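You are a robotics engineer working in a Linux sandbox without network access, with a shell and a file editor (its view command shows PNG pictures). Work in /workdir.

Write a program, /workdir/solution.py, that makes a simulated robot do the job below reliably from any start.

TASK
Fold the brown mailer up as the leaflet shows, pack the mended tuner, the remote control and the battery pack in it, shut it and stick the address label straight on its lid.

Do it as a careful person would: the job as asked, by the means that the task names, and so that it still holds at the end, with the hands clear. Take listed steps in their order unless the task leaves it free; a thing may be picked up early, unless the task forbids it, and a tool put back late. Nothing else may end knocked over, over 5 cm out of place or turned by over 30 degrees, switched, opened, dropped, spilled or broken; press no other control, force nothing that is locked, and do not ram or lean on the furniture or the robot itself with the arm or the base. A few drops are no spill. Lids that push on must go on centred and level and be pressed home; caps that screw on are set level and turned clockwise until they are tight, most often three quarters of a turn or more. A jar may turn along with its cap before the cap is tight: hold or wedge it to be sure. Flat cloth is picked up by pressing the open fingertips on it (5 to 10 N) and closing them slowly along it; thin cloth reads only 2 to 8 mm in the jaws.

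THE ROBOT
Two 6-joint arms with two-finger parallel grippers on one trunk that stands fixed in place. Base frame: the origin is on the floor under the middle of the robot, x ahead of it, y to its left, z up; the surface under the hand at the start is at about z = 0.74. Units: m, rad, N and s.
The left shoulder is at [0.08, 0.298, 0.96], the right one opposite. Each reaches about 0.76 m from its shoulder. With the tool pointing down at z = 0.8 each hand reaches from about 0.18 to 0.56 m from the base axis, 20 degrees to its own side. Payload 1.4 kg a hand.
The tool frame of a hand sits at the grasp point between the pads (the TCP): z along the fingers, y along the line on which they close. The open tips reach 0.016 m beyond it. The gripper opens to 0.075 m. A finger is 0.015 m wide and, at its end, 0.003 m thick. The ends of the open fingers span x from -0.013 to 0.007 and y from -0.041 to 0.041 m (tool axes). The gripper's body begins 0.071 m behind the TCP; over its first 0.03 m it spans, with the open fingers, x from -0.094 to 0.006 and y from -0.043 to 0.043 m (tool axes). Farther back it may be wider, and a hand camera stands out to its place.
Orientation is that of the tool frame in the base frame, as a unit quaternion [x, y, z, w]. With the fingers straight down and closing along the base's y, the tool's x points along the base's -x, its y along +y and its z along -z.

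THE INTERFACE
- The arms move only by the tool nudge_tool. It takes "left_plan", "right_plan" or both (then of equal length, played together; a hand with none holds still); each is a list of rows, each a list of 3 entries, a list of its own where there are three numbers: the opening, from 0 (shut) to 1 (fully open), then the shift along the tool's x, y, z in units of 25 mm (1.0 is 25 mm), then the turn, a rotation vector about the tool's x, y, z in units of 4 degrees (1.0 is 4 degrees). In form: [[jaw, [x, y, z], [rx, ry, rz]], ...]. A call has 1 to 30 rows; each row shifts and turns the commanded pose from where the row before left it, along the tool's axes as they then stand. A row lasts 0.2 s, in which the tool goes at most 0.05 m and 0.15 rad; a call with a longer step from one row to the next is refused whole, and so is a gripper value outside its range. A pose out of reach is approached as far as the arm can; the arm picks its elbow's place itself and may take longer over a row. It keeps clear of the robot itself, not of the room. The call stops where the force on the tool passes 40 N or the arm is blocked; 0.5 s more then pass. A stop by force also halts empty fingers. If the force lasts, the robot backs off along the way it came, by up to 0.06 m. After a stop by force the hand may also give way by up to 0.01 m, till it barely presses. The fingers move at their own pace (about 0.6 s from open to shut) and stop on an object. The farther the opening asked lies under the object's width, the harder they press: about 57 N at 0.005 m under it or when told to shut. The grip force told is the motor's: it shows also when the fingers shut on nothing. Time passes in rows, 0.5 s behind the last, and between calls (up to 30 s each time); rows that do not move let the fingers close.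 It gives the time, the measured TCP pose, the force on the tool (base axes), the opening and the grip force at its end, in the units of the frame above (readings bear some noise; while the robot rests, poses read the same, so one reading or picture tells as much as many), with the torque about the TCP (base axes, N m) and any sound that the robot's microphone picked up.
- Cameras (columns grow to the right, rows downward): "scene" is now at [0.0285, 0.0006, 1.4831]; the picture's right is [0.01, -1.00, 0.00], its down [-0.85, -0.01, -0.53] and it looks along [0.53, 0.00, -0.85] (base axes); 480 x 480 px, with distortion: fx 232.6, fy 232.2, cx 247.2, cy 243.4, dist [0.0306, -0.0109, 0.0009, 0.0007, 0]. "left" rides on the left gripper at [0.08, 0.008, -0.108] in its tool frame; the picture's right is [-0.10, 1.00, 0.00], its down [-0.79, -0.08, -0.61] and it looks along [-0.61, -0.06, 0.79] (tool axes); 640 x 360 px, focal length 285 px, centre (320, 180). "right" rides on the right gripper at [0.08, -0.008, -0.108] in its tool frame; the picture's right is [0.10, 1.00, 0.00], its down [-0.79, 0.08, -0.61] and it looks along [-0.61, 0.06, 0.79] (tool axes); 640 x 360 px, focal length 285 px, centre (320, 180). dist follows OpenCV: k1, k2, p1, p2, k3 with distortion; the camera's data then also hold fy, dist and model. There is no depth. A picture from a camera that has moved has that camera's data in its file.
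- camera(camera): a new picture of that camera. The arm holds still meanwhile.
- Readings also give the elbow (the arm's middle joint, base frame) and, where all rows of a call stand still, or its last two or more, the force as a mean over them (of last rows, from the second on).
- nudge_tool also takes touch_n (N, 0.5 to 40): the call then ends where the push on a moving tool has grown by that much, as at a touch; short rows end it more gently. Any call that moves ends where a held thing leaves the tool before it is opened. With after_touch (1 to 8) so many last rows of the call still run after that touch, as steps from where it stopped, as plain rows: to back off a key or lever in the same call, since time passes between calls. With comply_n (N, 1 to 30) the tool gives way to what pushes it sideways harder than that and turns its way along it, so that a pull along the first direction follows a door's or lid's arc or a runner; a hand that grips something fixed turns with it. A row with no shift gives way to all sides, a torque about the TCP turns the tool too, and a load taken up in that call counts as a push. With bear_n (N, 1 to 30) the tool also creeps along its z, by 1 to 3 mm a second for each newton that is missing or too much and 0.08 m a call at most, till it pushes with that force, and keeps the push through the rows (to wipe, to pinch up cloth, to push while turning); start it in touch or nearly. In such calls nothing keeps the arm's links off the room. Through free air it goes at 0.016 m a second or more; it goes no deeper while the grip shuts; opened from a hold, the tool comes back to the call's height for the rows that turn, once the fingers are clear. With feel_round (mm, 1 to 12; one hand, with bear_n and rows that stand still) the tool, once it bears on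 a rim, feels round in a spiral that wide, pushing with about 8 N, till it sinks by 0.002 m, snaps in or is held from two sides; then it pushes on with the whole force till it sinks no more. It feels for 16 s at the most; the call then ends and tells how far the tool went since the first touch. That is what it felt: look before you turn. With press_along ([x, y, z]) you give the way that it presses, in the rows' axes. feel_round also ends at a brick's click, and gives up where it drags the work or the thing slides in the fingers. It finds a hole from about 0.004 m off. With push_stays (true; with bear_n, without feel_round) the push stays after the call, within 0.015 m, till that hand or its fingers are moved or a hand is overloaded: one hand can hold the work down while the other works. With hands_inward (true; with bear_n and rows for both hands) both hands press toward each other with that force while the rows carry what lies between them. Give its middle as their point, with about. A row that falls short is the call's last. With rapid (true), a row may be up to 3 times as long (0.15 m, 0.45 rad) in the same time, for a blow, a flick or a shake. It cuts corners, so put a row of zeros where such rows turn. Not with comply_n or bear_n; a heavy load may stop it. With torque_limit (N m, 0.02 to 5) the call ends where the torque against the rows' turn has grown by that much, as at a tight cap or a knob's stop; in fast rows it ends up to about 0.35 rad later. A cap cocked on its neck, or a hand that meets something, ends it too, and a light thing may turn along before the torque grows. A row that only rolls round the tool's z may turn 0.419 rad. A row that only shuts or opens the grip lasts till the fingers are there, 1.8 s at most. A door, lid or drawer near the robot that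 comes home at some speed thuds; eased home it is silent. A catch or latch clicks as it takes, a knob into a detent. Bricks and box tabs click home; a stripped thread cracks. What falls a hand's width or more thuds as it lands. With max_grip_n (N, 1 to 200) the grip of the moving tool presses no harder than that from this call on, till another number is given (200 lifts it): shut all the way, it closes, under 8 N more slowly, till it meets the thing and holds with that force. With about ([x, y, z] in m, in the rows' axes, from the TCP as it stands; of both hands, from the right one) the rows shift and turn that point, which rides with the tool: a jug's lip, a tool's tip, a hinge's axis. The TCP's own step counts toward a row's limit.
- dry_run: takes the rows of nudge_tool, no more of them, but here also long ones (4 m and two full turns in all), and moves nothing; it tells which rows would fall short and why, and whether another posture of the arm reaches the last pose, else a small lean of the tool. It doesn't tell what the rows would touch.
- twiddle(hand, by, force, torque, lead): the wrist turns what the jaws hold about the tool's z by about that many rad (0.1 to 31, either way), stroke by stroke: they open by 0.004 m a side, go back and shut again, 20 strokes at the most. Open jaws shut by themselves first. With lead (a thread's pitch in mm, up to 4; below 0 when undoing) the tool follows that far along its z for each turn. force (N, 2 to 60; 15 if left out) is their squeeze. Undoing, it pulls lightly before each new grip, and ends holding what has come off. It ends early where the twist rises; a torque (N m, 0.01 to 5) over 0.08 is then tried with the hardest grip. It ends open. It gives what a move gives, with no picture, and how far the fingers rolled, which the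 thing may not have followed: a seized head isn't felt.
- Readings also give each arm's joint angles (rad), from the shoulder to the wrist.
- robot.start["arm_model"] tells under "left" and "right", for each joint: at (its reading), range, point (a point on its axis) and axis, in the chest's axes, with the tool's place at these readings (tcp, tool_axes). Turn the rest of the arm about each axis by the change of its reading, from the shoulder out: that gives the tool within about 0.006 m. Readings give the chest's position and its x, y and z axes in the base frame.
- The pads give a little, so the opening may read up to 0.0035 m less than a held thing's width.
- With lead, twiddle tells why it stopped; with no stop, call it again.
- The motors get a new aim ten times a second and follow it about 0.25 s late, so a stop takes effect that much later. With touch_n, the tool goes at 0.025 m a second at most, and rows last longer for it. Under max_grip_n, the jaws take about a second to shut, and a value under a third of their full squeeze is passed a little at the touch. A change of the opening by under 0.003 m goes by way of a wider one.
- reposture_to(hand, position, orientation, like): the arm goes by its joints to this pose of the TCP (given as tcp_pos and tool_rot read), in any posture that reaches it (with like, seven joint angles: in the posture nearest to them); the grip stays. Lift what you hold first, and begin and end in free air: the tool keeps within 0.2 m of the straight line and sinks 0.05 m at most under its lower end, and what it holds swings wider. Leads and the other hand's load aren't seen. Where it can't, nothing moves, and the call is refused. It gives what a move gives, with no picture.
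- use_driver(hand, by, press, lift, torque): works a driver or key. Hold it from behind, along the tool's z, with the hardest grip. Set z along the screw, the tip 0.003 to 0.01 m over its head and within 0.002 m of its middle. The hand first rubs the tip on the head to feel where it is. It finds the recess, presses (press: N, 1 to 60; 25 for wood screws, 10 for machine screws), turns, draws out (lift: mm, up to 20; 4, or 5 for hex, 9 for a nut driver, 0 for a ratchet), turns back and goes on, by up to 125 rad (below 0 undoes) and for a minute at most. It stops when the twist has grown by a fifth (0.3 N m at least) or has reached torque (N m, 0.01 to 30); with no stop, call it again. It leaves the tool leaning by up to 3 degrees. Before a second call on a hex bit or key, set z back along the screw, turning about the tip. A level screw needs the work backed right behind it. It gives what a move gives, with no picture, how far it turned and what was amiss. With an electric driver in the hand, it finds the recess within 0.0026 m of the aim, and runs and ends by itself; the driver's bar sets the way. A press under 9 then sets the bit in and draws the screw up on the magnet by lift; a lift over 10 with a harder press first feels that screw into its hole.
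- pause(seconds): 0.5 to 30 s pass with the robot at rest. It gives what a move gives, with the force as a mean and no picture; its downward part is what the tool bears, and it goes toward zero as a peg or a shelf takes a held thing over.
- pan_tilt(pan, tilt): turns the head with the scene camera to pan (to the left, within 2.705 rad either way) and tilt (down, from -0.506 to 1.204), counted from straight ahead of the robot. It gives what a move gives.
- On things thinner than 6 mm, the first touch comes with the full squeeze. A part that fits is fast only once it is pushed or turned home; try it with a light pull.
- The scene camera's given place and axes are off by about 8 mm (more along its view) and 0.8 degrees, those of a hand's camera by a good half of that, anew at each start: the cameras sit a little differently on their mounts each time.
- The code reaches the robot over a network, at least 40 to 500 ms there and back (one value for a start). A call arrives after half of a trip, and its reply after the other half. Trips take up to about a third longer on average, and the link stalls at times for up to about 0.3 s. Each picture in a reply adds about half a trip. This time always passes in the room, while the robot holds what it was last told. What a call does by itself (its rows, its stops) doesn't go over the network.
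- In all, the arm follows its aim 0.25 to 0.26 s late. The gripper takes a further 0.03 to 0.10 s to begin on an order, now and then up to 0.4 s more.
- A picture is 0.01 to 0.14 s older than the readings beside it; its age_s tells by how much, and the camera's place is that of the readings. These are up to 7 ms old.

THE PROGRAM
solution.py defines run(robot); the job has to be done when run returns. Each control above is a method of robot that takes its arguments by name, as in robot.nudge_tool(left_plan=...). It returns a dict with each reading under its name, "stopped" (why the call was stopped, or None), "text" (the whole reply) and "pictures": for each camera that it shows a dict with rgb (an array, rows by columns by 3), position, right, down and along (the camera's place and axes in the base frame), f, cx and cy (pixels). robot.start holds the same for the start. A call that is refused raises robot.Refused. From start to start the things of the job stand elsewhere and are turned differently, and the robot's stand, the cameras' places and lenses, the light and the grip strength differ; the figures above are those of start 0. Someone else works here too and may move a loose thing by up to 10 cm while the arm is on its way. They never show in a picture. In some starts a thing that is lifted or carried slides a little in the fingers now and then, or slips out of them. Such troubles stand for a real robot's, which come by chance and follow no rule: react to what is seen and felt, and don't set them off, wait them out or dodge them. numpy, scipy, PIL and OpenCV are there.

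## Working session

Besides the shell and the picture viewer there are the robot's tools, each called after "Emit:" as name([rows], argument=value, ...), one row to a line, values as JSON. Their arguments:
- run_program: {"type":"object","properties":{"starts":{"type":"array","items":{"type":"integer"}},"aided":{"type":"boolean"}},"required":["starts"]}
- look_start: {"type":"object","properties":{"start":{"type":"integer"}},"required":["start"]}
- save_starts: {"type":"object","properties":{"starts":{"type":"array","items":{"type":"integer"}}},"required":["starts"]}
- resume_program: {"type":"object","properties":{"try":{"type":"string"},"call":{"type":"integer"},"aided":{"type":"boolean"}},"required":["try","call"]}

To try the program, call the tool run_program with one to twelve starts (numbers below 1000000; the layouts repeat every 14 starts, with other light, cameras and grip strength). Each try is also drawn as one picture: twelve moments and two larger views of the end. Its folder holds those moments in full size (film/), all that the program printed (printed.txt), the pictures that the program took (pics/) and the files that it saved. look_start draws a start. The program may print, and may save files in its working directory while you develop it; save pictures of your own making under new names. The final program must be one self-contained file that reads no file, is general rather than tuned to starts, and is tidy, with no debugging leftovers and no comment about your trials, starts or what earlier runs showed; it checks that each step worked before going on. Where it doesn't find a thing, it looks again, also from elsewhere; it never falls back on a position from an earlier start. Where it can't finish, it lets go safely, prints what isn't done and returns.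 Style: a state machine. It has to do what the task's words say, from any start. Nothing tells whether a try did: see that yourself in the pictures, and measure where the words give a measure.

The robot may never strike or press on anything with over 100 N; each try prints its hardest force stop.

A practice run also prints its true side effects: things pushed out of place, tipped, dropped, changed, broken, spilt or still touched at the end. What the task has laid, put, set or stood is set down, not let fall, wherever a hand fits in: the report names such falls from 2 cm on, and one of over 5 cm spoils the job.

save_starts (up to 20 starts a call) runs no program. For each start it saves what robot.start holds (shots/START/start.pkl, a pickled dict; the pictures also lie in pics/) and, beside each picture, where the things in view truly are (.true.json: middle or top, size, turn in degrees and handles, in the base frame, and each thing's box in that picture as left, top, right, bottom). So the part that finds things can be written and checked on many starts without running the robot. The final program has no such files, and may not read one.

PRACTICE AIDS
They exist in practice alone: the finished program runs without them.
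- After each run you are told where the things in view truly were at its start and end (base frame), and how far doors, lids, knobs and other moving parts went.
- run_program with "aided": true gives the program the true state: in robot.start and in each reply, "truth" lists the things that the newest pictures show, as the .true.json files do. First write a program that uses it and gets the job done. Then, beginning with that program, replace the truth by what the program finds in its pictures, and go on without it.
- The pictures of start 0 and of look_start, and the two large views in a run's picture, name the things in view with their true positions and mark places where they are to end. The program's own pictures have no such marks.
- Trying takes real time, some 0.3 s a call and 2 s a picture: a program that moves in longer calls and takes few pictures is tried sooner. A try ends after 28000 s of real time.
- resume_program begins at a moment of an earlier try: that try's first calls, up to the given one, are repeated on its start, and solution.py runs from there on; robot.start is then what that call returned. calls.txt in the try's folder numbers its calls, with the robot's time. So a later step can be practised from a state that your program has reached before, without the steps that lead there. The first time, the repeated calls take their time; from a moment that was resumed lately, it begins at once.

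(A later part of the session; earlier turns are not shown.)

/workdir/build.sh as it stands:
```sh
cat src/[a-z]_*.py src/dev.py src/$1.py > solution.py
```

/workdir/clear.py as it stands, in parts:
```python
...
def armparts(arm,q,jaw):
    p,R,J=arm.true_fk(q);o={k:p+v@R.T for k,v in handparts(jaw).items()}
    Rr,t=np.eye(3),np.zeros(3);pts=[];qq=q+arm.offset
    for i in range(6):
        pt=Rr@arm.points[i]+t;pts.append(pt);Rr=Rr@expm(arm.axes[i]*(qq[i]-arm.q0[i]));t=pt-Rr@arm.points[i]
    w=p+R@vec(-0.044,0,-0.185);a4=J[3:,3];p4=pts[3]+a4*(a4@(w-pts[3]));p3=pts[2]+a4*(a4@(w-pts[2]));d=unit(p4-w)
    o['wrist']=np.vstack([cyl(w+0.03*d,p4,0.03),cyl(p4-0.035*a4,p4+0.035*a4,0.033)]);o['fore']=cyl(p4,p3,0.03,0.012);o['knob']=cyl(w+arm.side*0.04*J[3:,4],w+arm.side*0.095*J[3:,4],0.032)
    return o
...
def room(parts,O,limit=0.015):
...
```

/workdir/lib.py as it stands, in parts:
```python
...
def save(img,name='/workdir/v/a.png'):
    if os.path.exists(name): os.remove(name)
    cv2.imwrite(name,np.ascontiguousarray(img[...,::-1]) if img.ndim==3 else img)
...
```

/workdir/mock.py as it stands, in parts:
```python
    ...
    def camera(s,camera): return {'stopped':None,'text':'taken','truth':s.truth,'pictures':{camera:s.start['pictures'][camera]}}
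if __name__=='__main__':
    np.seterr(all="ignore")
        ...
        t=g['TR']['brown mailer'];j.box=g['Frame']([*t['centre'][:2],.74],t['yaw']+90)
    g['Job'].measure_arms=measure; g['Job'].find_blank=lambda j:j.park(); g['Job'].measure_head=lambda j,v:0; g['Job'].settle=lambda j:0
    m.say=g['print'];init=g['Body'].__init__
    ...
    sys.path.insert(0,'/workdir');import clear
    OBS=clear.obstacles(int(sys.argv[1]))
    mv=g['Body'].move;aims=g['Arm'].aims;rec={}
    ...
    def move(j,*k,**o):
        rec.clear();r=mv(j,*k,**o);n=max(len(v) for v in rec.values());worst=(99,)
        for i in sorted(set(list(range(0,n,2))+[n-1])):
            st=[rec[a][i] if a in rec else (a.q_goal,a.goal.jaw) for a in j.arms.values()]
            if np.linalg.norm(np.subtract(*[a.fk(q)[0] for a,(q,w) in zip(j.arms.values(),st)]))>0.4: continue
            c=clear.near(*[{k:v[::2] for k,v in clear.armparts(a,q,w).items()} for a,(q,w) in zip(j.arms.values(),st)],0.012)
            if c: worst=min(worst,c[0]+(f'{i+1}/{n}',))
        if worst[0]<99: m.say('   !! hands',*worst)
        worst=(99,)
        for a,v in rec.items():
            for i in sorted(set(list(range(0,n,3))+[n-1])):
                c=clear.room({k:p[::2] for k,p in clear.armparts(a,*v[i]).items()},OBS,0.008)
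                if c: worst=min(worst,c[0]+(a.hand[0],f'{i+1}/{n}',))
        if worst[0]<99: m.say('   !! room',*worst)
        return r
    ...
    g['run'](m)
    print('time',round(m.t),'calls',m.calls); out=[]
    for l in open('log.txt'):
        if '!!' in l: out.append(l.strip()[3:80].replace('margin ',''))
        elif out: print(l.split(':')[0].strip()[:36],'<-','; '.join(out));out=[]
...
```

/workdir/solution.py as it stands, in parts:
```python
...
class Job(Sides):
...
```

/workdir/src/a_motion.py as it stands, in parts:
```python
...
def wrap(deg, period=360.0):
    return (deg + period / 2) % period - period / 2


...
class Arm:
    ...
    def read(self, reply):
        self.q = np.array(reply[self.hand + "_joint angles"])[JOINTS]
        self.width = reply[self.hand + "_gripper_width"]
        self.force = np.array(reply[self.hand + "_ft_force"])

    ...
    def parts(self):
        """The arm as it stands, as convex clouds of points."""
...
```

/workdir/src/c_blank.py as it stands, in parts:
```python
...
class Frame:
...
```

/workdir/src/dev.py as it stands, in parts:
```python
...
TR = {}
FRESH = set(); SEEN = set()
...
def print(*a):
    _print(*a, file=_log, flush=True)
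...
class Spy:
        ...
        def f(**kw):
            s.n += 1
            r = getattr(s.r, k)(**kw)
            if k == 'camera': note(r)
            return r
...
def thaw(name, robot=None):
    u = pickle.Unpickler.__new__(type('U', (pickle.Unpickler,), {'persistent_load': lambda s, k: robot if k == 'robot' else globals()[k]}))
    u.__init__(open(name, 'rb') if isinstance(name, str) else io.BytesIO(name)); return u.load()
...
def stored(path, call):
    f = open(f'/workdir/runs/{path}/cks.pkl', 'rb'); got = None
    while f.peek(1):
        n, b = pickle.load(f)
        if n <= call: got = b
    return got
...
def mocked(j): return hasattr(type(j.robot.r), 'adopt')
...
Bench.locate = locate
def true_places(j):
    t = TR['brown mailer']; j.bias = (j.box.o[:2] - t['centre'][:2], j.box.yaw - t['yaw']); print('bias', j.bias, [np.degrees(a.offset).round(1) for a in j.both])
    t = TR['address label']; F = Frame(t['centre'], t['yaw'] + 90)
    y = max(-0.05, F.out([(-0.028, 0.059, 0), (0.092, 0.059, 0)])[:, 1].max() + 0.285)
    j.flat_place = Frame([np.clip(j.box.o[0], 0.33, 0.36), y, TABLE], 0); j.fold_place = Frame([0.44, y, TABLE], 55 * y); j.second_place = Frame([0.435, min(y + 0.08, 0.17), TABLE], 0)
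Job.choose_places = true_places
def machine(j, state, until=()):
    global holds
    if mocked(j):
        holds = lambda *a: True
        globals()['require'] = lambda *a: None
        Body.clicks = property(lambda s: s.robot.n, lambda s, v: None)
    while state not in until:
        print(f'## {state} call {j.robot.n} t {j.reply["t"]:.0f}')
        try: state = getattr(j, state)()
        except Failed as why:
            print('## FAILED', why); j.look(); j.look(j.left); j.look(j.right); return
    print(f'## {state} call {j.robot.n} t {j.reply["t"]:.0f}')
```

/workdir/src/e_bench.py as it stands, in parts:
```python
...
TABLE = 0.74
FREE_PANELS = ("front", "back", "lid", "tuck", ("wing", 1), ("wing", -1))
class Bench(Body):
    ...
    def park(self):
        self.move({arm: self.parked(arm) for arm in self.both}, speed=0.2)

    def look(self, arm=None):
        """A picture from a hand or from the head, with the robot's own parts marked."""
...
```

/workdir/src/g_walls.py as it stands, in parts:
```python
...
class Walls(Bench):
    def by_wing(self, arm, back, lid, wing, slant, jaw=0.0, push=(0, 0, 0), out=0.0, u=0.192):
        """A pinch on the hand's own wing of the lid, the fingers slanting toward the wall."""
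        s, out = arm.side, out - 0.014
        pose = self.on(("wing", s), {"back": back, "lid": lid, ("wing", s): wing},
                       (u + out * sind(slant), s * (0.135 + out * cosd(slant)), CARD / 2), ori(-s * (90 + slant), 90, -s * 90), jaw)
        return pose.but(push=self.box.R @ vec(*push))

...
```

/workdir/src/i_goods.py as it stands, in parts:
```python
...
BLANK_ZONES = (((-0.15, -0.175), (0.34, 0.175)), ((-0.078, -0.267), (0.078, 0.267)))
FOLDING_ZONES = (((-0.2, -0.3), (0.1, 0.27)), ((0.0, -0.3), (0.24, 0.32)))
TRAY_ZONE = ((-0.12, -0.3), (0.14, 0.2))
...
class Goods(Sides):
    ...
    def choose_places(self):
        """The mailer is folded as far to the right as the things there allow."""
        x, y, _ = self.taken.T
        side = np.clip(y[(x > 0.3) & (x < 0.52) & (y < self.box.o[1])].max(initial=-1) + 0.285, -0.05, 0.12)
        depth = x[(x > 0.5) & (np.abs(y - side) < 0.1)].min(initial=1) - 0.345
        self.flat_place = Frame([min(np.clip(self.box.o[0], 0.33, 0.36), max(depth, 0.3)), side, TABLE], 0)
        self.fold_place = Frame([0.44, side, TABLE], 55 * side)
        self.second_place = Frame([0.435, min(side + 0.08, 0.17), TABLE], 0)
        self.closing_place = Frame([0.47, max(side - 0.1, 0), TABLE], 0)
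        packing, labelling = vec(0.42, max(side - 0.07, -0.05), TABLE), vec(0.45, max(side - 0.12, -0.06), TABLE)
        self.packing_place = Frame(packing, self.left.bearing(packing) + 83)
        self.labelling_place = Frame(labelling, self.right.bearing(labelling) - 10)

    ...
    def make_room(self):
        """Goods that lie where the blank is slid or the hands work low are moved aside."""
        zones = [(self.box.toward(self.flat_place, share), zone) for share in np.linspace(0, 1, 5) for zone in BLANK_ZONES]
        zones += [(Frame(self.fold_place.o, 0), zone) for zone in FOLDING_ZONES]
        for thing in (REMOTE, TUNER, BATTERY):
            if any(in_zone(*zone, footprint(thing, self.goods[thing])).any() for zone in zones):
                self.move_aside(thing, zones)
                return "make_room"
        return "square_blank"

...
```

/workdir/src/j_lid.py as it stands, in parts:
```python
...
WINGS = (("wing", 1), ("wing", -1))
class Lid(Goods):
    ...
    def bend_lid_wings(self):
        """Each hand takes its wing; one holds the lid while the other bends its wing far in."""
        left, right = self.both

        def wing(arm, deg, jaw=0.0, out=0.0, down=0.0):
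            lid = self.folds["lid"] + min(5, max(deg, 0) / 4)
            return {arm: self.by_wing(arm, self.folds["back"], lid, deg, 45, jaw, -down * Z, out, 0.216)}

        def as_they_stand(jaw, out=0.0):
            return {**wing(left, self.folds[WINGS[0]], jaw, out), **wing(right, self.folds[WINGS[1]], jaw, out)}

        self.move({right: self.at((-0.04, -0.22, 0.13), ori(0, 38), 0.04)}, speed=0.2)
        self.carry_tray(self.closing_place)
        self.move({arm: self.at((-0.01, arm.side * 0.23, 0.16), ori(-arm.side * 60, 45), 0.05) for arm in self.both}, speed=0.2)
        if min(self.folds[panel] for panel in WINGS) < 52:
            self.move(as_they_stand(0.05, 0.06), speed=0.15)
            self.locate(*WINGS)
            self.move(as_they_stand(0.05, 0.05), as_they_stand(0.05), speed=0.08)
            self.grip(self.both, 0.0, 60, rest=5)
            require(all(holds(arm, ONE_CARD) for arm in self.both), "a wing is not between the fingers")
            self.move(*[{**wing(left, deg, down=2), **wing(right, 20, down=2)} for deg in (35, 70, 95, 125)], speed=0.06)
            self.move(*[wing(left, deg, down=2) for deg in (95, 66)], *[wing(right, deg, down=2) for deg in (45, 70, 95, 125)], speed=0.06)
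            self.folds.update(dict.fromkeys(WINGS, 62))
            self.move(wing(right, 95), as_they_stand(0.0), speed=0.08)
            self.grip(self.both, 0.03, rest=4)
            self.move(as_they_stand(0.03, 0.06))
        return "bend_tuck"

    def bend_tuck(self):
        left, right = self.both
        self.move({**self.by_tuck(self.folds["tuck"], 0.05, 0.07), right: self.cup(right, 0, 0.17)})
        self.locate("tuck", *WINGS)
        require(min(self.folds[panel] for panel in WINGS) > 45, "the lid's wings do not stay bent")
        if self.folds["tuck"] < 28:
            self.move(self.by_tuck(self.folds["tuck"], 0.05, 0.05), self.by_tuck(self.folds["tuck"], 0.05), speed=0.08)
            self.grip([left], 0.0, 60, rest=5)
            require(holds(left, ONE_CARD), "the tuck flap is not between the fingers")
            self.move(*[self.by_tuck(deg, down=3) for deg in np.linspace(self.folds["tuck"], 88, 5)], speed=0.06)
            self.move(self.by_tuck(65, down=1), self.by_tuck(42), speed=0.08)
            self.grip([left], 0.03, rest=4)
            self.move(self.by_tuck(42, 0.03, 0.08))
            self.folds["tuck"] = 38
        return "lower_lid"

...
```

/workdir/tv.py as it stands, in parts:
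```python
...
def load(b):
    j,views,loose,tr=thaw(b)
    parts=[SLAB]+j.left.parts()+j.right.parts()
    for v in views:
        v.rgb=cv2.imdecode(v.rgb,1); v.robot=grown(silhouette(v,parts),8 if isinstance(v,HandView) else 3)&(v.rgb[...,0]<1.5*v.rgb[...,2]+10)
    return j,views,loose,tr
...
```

```bash
cd /workdir; python3 - <<'E'
s=open('mock.py').read()
s=s.replace("g['Job'].measure_head=lambda j,v:0; g['Job'].settle=lambda j:0","g['Job'].measure_head=lambda j,v:parked_view(g,j,int(sys.argv[1])); g['Job'].settle=lambda j:0; stubs(g)")
s=s.replace("if __name__=='__main__':","""def parked_view(g,j,n):
    import glob,cv2
    P=[sorted(glob.glob(d+'/pics/*_scene.png'))[1] for d in sorted(glob.glob('/workdir/runs/09*_start*')+glob.glob('/workdir/runs/1*_start*')) if int(d.split('start')[1])%14==n and len(glob.glob(d+'/pics/*_scene.png'))>1]
    p=P[0] if P else f'/workdir/shots/{n}/pics/000_scene.png'
    d=json.load(open(p[:-3]+'json'));d['rgb']=cv2.imread(p)[...,::-1].copy();v=g['View'](d);g['read_blank'](v,j.box);v.robot=j.look().robot;return v
def stubs(g):
    J=g['Job'];F=g['Frame']
    def true(T):
        t=g['TR'][T.name];return F([*t['centre'][:2],0.815 if T is g['LABEL'] else 0.74],t['yaw']+(0 if T is g['TUNER'] else 90))
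    J.seek=lambda j,T,*a,**k:getattr(j,'goods',{}).get(T) or true(T)
    g['find_thing']=lambda v,T,near,*a:(near,2)
    J.on_feeder=lambda j,v,near:near
    li=J.look_inside
    J.look_inside=lambda j:dict(list(li(j).items())[:len(j.packed)+1])
if __name__=='__main__':""")
s=s.replace("        worst=(99,)\n        for a,v in rec.items():","        worst=(99,);O={**{k:v for k,v in OBS.items() if k in('feeder','table')},**{T.name[:6]:(clear.Frame(f.o+[0,0,0.008],f.yaw),np.array([T.length,T.width,0.018])/2) for T,f in getattr(j,'goods',{}).items() if g['STATE'] not in('pack','make_room')}}\n        for a,v in rec.items():")
s=s.replace("c=clear.room({k:p[::2] for k,p in clear.armparts(a,*v[i]).items()},OBS,0.008)","parts={k:p[::2] for k,p in clear.armparts(a,*v[i]).items()};c=clear.room(parts,O,0.008);P=np.vstack(list(parts.values()));LOW.append((g['STATE'],a.hand,P[P[:,2]<0.80]))")
s=s.replace("    OBS=clear","    LOW=[];OBS=clear").replace("    print('time',round(m.t)","    pickle.dump((LOW,m.j.taken,m.j.fold_place.o),open('low.pkl','wb'));print('time',round(m.t)")
s=s.replace("        if '!!' in l:","        if l.startswith('PLAN'): print(l.strip())\n        elif '!!' in l:")
open('mock.py','w').write(s)
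s=open('src/dev.py').read()
a=s.index('def true_places'); b=s.index('def machine')
s=s[:a]+'''_places = Job.choose_places
def choose_places(j):
    _places(j); print('PLAN', j.flat_place.o[:2].round(3), [np.degrees(a.offset).round(1) for a in j.both if not mocked(j)])
    if TR: t = TR['brown mailer']; j.bias = (j.box.o[:2] - t['centre'][:2], j.box.yaw - t['yaw']); print('bias', j.bias)
Job.choose_places = choose_places
_parking = Job.plan_parking
def plan_parking(j, thing, zones):
    t0 = time.process_time(); f = j.goods[thing]
    try: r = _parking(j, thing, zones)
    except Failed: print('PLAN fails', thing.name, f.o, f.yaw); raise
    print('PLAN', thing.name, f.o[:2].round(2), round(wrap(f.yaw, 180)), r[0], '->', r[1].o[:2].round(2), round(r[1].yaw), f'{time.process_time() - t0:.0f}s'); return r
Job.plan_parking = plan_parking
_find = find_thing
def find_thing(view, thing, near, *a):
    F, m = _find(view, thing, near, *a); t = TR.get(thing.name) if thing.name in FRESH else None
    print(f'   FIND {thing.name[:6]} {getattr(getattr(view, "arm", 0), "hand", "scene")} m{m:.2f}', (F.o[:2] * 1e3).round(), f'{F.yaw:.1f}',
          'err(%.0f,%.0f,%.1f) z%.3f t%d' % (*(F.o[:2] - t['centre'][:2]) * 1e3, wrap(F.yaw - t['yaw'], 90), t['centre'][2], t['tilt']) if t else '')
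    return F, m
'''+s[b:]
s=s.replace("    global holds\n","    global holds, STATE\n").replace("        try: state = getattr","        STATE = state\n        try: state = getattr")
s=s.replace("""    while state not in until:
        print(f'## {state} call {j.robot.n} t {j.reply["t"]:.0f}')""","""    while state not in until:
        print(f'## {state} call {j.robot.n} t {j.reply["t"]:.0f}', time.strftime('%M:%S'))""")
open('src/dev.py','w').write(s)
E
cat > src/exp60.py <<'E'
def run(robot):
    machine(Job(Spy(robot)),'survey',('done',))
E
bash build.sh exp60; time python3 mock.py 12 | tail -40 | cut -c1-150
```

```text
time 764 calls 317
PLAN [ 0.36 -0.05] []
PLAN mended tuner [0.5 0.3] -1 (0, 20) -> [0.5  0.31] 1 1s
PLAN battery pack [0.66 0.24] 24 (0, 30) -> [0.6  0.31] 1 1s
#62 set_back_wall+20 <- miss right 3 [  7  22 169 -68  49 -83]
#232 bend_lid_wings+15 <- miss left 14 [  4  56  37  82  44 -82]; miss right 10 [  4  55  38  82  44 -79]
#233 bend_lid_wings+17 <- miss left 13 [  9  63  33  82  44 -80]; miss right 9 [  9  63  32  82  44 -77]
#234 bend_lid_wings+18 <- miss left 5 [  9  63  33  82  44 -80]
#242 bend_tuck+2 <- miss left 14 [  4  57  24  82  30 -67]
#243 bend_tuck+6 <- miss left 12 [ 10  62  24  82  29 -70]
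#244 bend_tuck+7 <- miss left 12 [ 10  62  24  82  29 -70]
#245 bend_tuck+9 <- miss left 12 [ 17  29 134 -67  47 -86]
#249 lower_lid+7 <- miss left 3 [ -3  63  47  82  17 -95]; miss right 3 [ -3  63  47  82  17 -95]
#267 drag+12 <- hands 7 plate plate 3/3
#268 drag+14 <- hands 7 plate plate 1/3
#269 drag+15 <- hands 7 plate plate 1/8
#270 drag+16 <- hands 7 plate plate 1/12
#277 peel_label+8 <- room -2 f- feeder r 7/13
#287 lay_label+11 <- hands 4 f- f+ 17/17
#288 lay_label+12 <- hands 2 f- plate 1/19
#292 hold_down+2 <- hands 11 plate f+ 3/4
#293 hold_down+3 <- hand-arm:-9; hands 11 plate f+ 1/3
#294 lay_label+23 <- hand-arm:-28; hands 3 plate f+ 3/5
#295 lay_label+24 <- hand-arm:-11; hands 2 plate f+ 1/6
#296 lay_label+25 <- hand-arm:-27; hands 10 plate f+ 1/3
#297 let_up+1 <- hand-arm:-26; hands 12 plate f+ 3/5
real	0m31.872s
user	0m31.347s
sys	0m0.335s
```

```bash
cd /workdir; sed -i 's/Frame(\[0.47, max(side - 0.1, 0)/Frame([0.447, max(side - 0.1, 0)/' src/i_goods.py; bash build.sh exp60; (python3 mock.py 9 | tail -60 | cut -c1-150 | grep -v -E "set_back|raise_front|drag" > /tmp/a.txt & python3 mock.py 12 > /tmp/b.txt; wait); cat /tmp/a.txt; cat > low.py <<'E'
from lib import *
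ims=[]
for n in sys.argv[1:]:
    LOW,taken,o=pickle.load(open(f'/tmp/mock{n}/low.pkl','rb'))
    im=np.full((600,900,3),255,np.uint8);px=lambda P:(((0.75-P[:,0])*1000).astype(int).clip(0,599),((0.45-P[:,1]+o[1])*1000).astype(int).clip(0,899))
    im[px(taken)]=0
    for h,col in ((0.80,(200,200,255)),(0.785,(120,220,120)),(0.77,(255,0,0))):
        for st,hand,P in LOW:
            if st not in('pack','make_room','survey'): im[px(P[P[:,2]<h])]=col
    for k in range(0,900,50): im[:,k]=(0,0,0) if k==450 else (170,170,170);cv2.putText(im,str(450-k),(k,12),0,0.35,(0,0,0))
    for k in range(0,600,50): im[k]=170;cv2.putText(im,str(750-k),(0,k),0,0.35,(0,0,0))
    ims.append(im)
save(np.hstack(ims))
E
python3 low.py 12 9
```

```text
time 768 calls 318
PLAN [0.355 0.11 ] []
PLAN mended tuner [0.64 0.32] -2 (0, 25) -> [0.5  0.47] 1 1s
PLAN battery pack [0.6  0.42] -7 (0, 30) -> [0.65 0.47] 16 1s
#79 fold_ear+7 <- room -3 plate feeder r 16/17
#232 bend_lid_wings+15 <- miss left 11 [  3  51  46  82  44 -85]; miss right 5 [  5  52  44  82  44 -80]
#233 bend_lid_wings+17 <- miss left 9 [  8  58  42  82  44 -83]; miss right 3 [ 10  54  49  74  44 -75]
#242 bend_tuck+2 <- miss left 10 [  3  49  39  82  29 -74]
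#243 bend_tuck+6 <- miss left 8 [ 10  56  33  80  30 -69]
#249 lower_lid+7 <- miss left 3 [  -5   58   57   82   17 -100]
#260 tuck_in+20 <- miss right 3 [ 16  43 144 -82  31 -81]
#261 tuck_in+21 <- miss right 4 [ 15  44 145 -82  30 -82]
#262 tuck_in+22 <- miss right 3 [  1  43 147 -80  17 -88]; room -10 plate feeder r 7/7
#266 press_lid+8 <- room -2 plate feeder r 1/19
#277 peel_label+8 <- room -2 f+ feeder r 7/13
#287 lay_label+11 <- hands 5 f- plate 11/12
#288 lay_label+12 <- hands 1 f- plate 5/19
```

View /workdir/v/a.png

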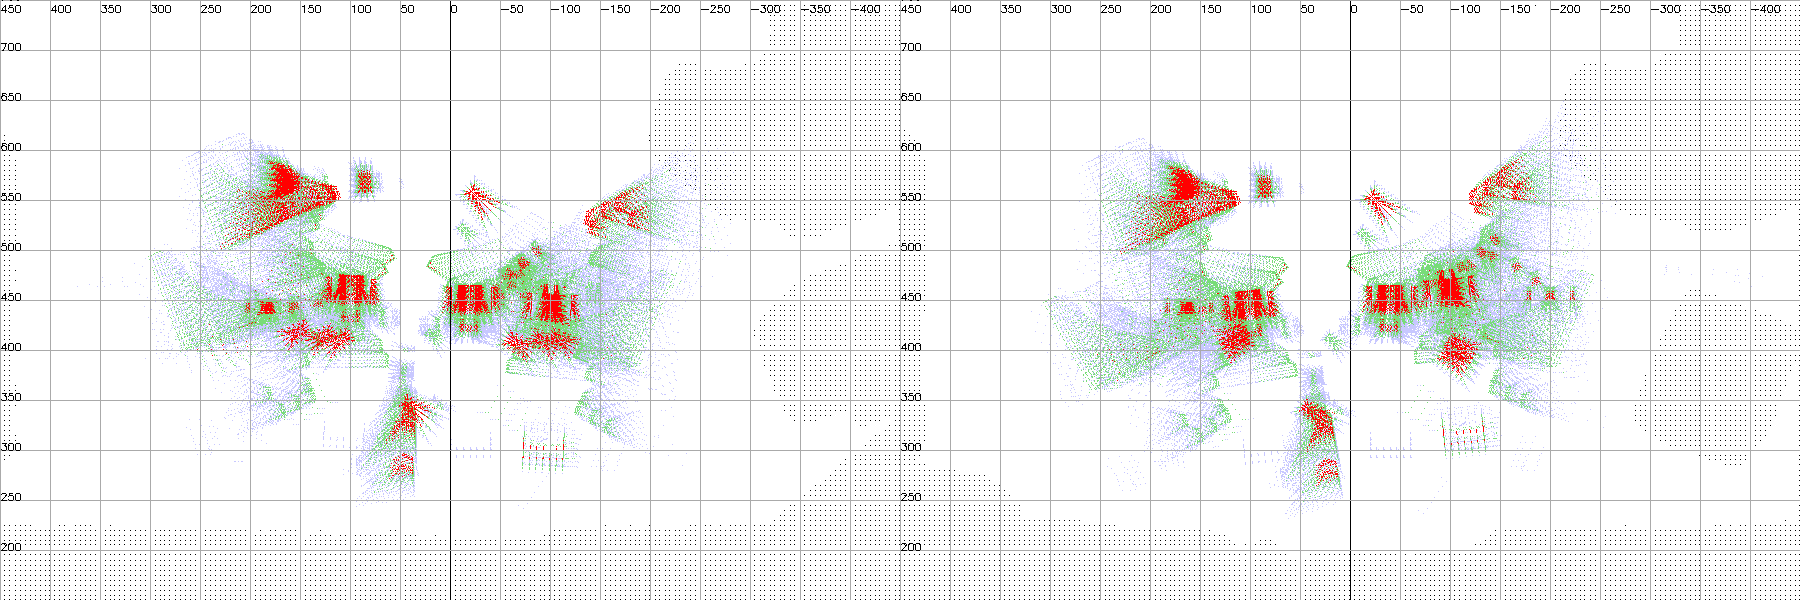

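```bash
cd /workdir; python3 - <<'E'
s=open('src/i_goods.py').read()
s=s.replace("FOLDING_ZONES = (((-0.2, -0.3), (0.1, 0.27)), ((0.0, -0.3), (0.24, 0.32)))","FOLDING_ZONE = ((-0.12, -0.3), (0.19, 0.275))")
s=s.replace("zones += [(Frame(self.fold_place.o, 0), zone) for zone in FOLDING_ZONES]","zones.append((Frame(self.fold_place.o, 0), FOLDING_ZONE))")
open('src/i_goods.py','w').write(s)
s=open('src/j_lid.py').read()
s=s.replace('''            lid = self.folds["lid"] + min(5, max(deg, 0) / 4)
            return {arm: self.by_wing(arm, self.folds["back"], lid, deg, 45,''','''            return {arm: self.by_wing(arm, self.folds["back"], self.folds["lid"], deg, 45,''')
s=s.replace('''"a wing is not between the fingers")
''','''"a wing is not between the fingers")
            self.folds.update(back=88, lid=6)
''').replace('''"the tuck flap is not between the fingers")
''','''"the tuck flap is not between the fingers")
            self.folds.update(back=88, lid=3)
''')
open('src/j_lid.py','w').write(s)
E
cat > src/exp70.py <<'E'
import os
def run(robot):
    j=Job(Spy(robot));machine(j,'survey',('make_room',));j.goods={}
    for x,y,yaw in eval(os.environ['P']):
        print('PLAN ---',x,y,yaw);j.box=j.closing_place=j.labelling_place=Frame([x,y,TABLE],yaw);j.folds.update({'back':86,'lid':-3,'tuck':0,WINGS[0]:0,WINGS[1]:0})
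        machine(j,*eval(os.environ['S']));j.park()
E
bash build.sh exp70; grep -h LOOK runs/091_start{0,10,12}/log.txt | grep -o "Lid=.*" | tr '\n' ' '; python3 - <<'E'
import sys; sys.path.insert(0,'/workdir')
from lib import *
for s in (0,10,12):
    j=thaw(stored(f'091_start{s}',999))[0];print({k:round(j.folds[k]) for k in FREE_PANELS})
E
S="'bend_lid_wings',('turn_parcel',)" P="(0.44,0,0),(0.44,0.03,2),(0.44,0.06,4),(0.43,0.06,6)" python3 mock.py 9 | cut -c1-150
```

```text
Lid=3/7 Lid=-6 Lid=-9 Lid=-11 Lid=-9 {'front': 86, 'back': 89, 'lid': -7, 'tuck': -2, ('wing', 1): 4, ('wing', -1): 2}
{'front': 85, 'back': 89, 'lid': -10, 'tuck': -1, ('wing', 1): -4, ('wing', -1): -2}
{'front': 108, 'back': 90, 'lid': -7, 'tuck': -2, ('wing', 1): -1, ('wing', -1): -1}
time 457 calls 153
PLAN [0.355 0.11 ] []
PLAN --- 0.44 0 0
#5 bend_lid_wings+14 <- miss left 4 [  4  50  47  82  45 -82]; miss right 4 [  4  50  47  82  45 -82]
#18 bend_tuck+10 <- miss left 3 [ 19  29 146 -82  49 -91]
#33 tuck_in+20 <- miss right 4 [ 14  42 147 -82  29 -82]
#34 tuck_in+21 <- miss right 4 [ 14  43 147 -82  29 -83]
#35 tuck_in+22 <- miss right 4 [ -1  42 149 -78  15 -91]; room -10 plate feeder r 7/7
#39 press_lid+8 <- room -2 plate feeder r 1/19
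PLAN --- 0.44 0.03 2
#43 bend_lid_wings+14 <- miss left 4 [  0  47  52  82  45 -85]; miss right 5 [  8  53  41  82  45 -79]
#44 bend_lid_wings+16 <- miss right 3 [ 13  55  47  73  45 -75]
#56 bend_tuck+10 <- miss left 5 [ 15  27 149 -82  46 -92]
#71 tuck_in+20 <- miss right 3 [ 19  44 143 -82  32 -80]
#72 tuck_in+21 <- miss right 3 [ 18  44 143 -82  31 -81]
#73 tuck_in+22 <- miss right 3 [  5  44 146 -81  18 -87]; room -9 plate feeder r 7/7
#77 press_lid+8 <- room 0 plate feeder r 1/19
PLAN --- 0.44 0.06 4
#81 bend_lid_wings+14 <- miss left 4 [ -4  45  56  82  45 -88]; miss right 6 [ 12  57  35  82  45 -76]
#82 bend_lid_wings+16 <- miss left 2 [  1  46  64  71  45 -82]; miss right 5 [ 16  62  34  78  45 -72]
#94 bend_tuck+10 <- miss left 5 [ 10  25 152 -82  43 -93]
#98 lower_lid+7 <- miss left 3 [ -12   47   77   76   18 -112]
#103 lower_lid+18 <- miss left 4 [ -13   24  143  -15   11 -112]
#104 tuck_in+12 <- miss left 4 [ -8  18 106  61  30 -97]
#110 tuck_in+21 <- miss right 2 [ 23  46 139 -82  34 -79]
#111 tuck_in+22 <- miss right 2 [ 10  45 143 -81  21 -84]; room 8 plate feeder r 7/7
PLAN --- 0.43 0.06 6
#119 bend_lid_wings+14 <- miss right 7 [ 12  56  36  82  44 -78]
#120 bend_lid_wings+16 <- miss right 6 [ 17  63  34  80  45 -74]
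#132 bend_tuck+10 <- miss left 7 [ 11  22 156 -82  47 -93]
#149 tuck_in+22 <- room 5 plate feeder r 7/7
```

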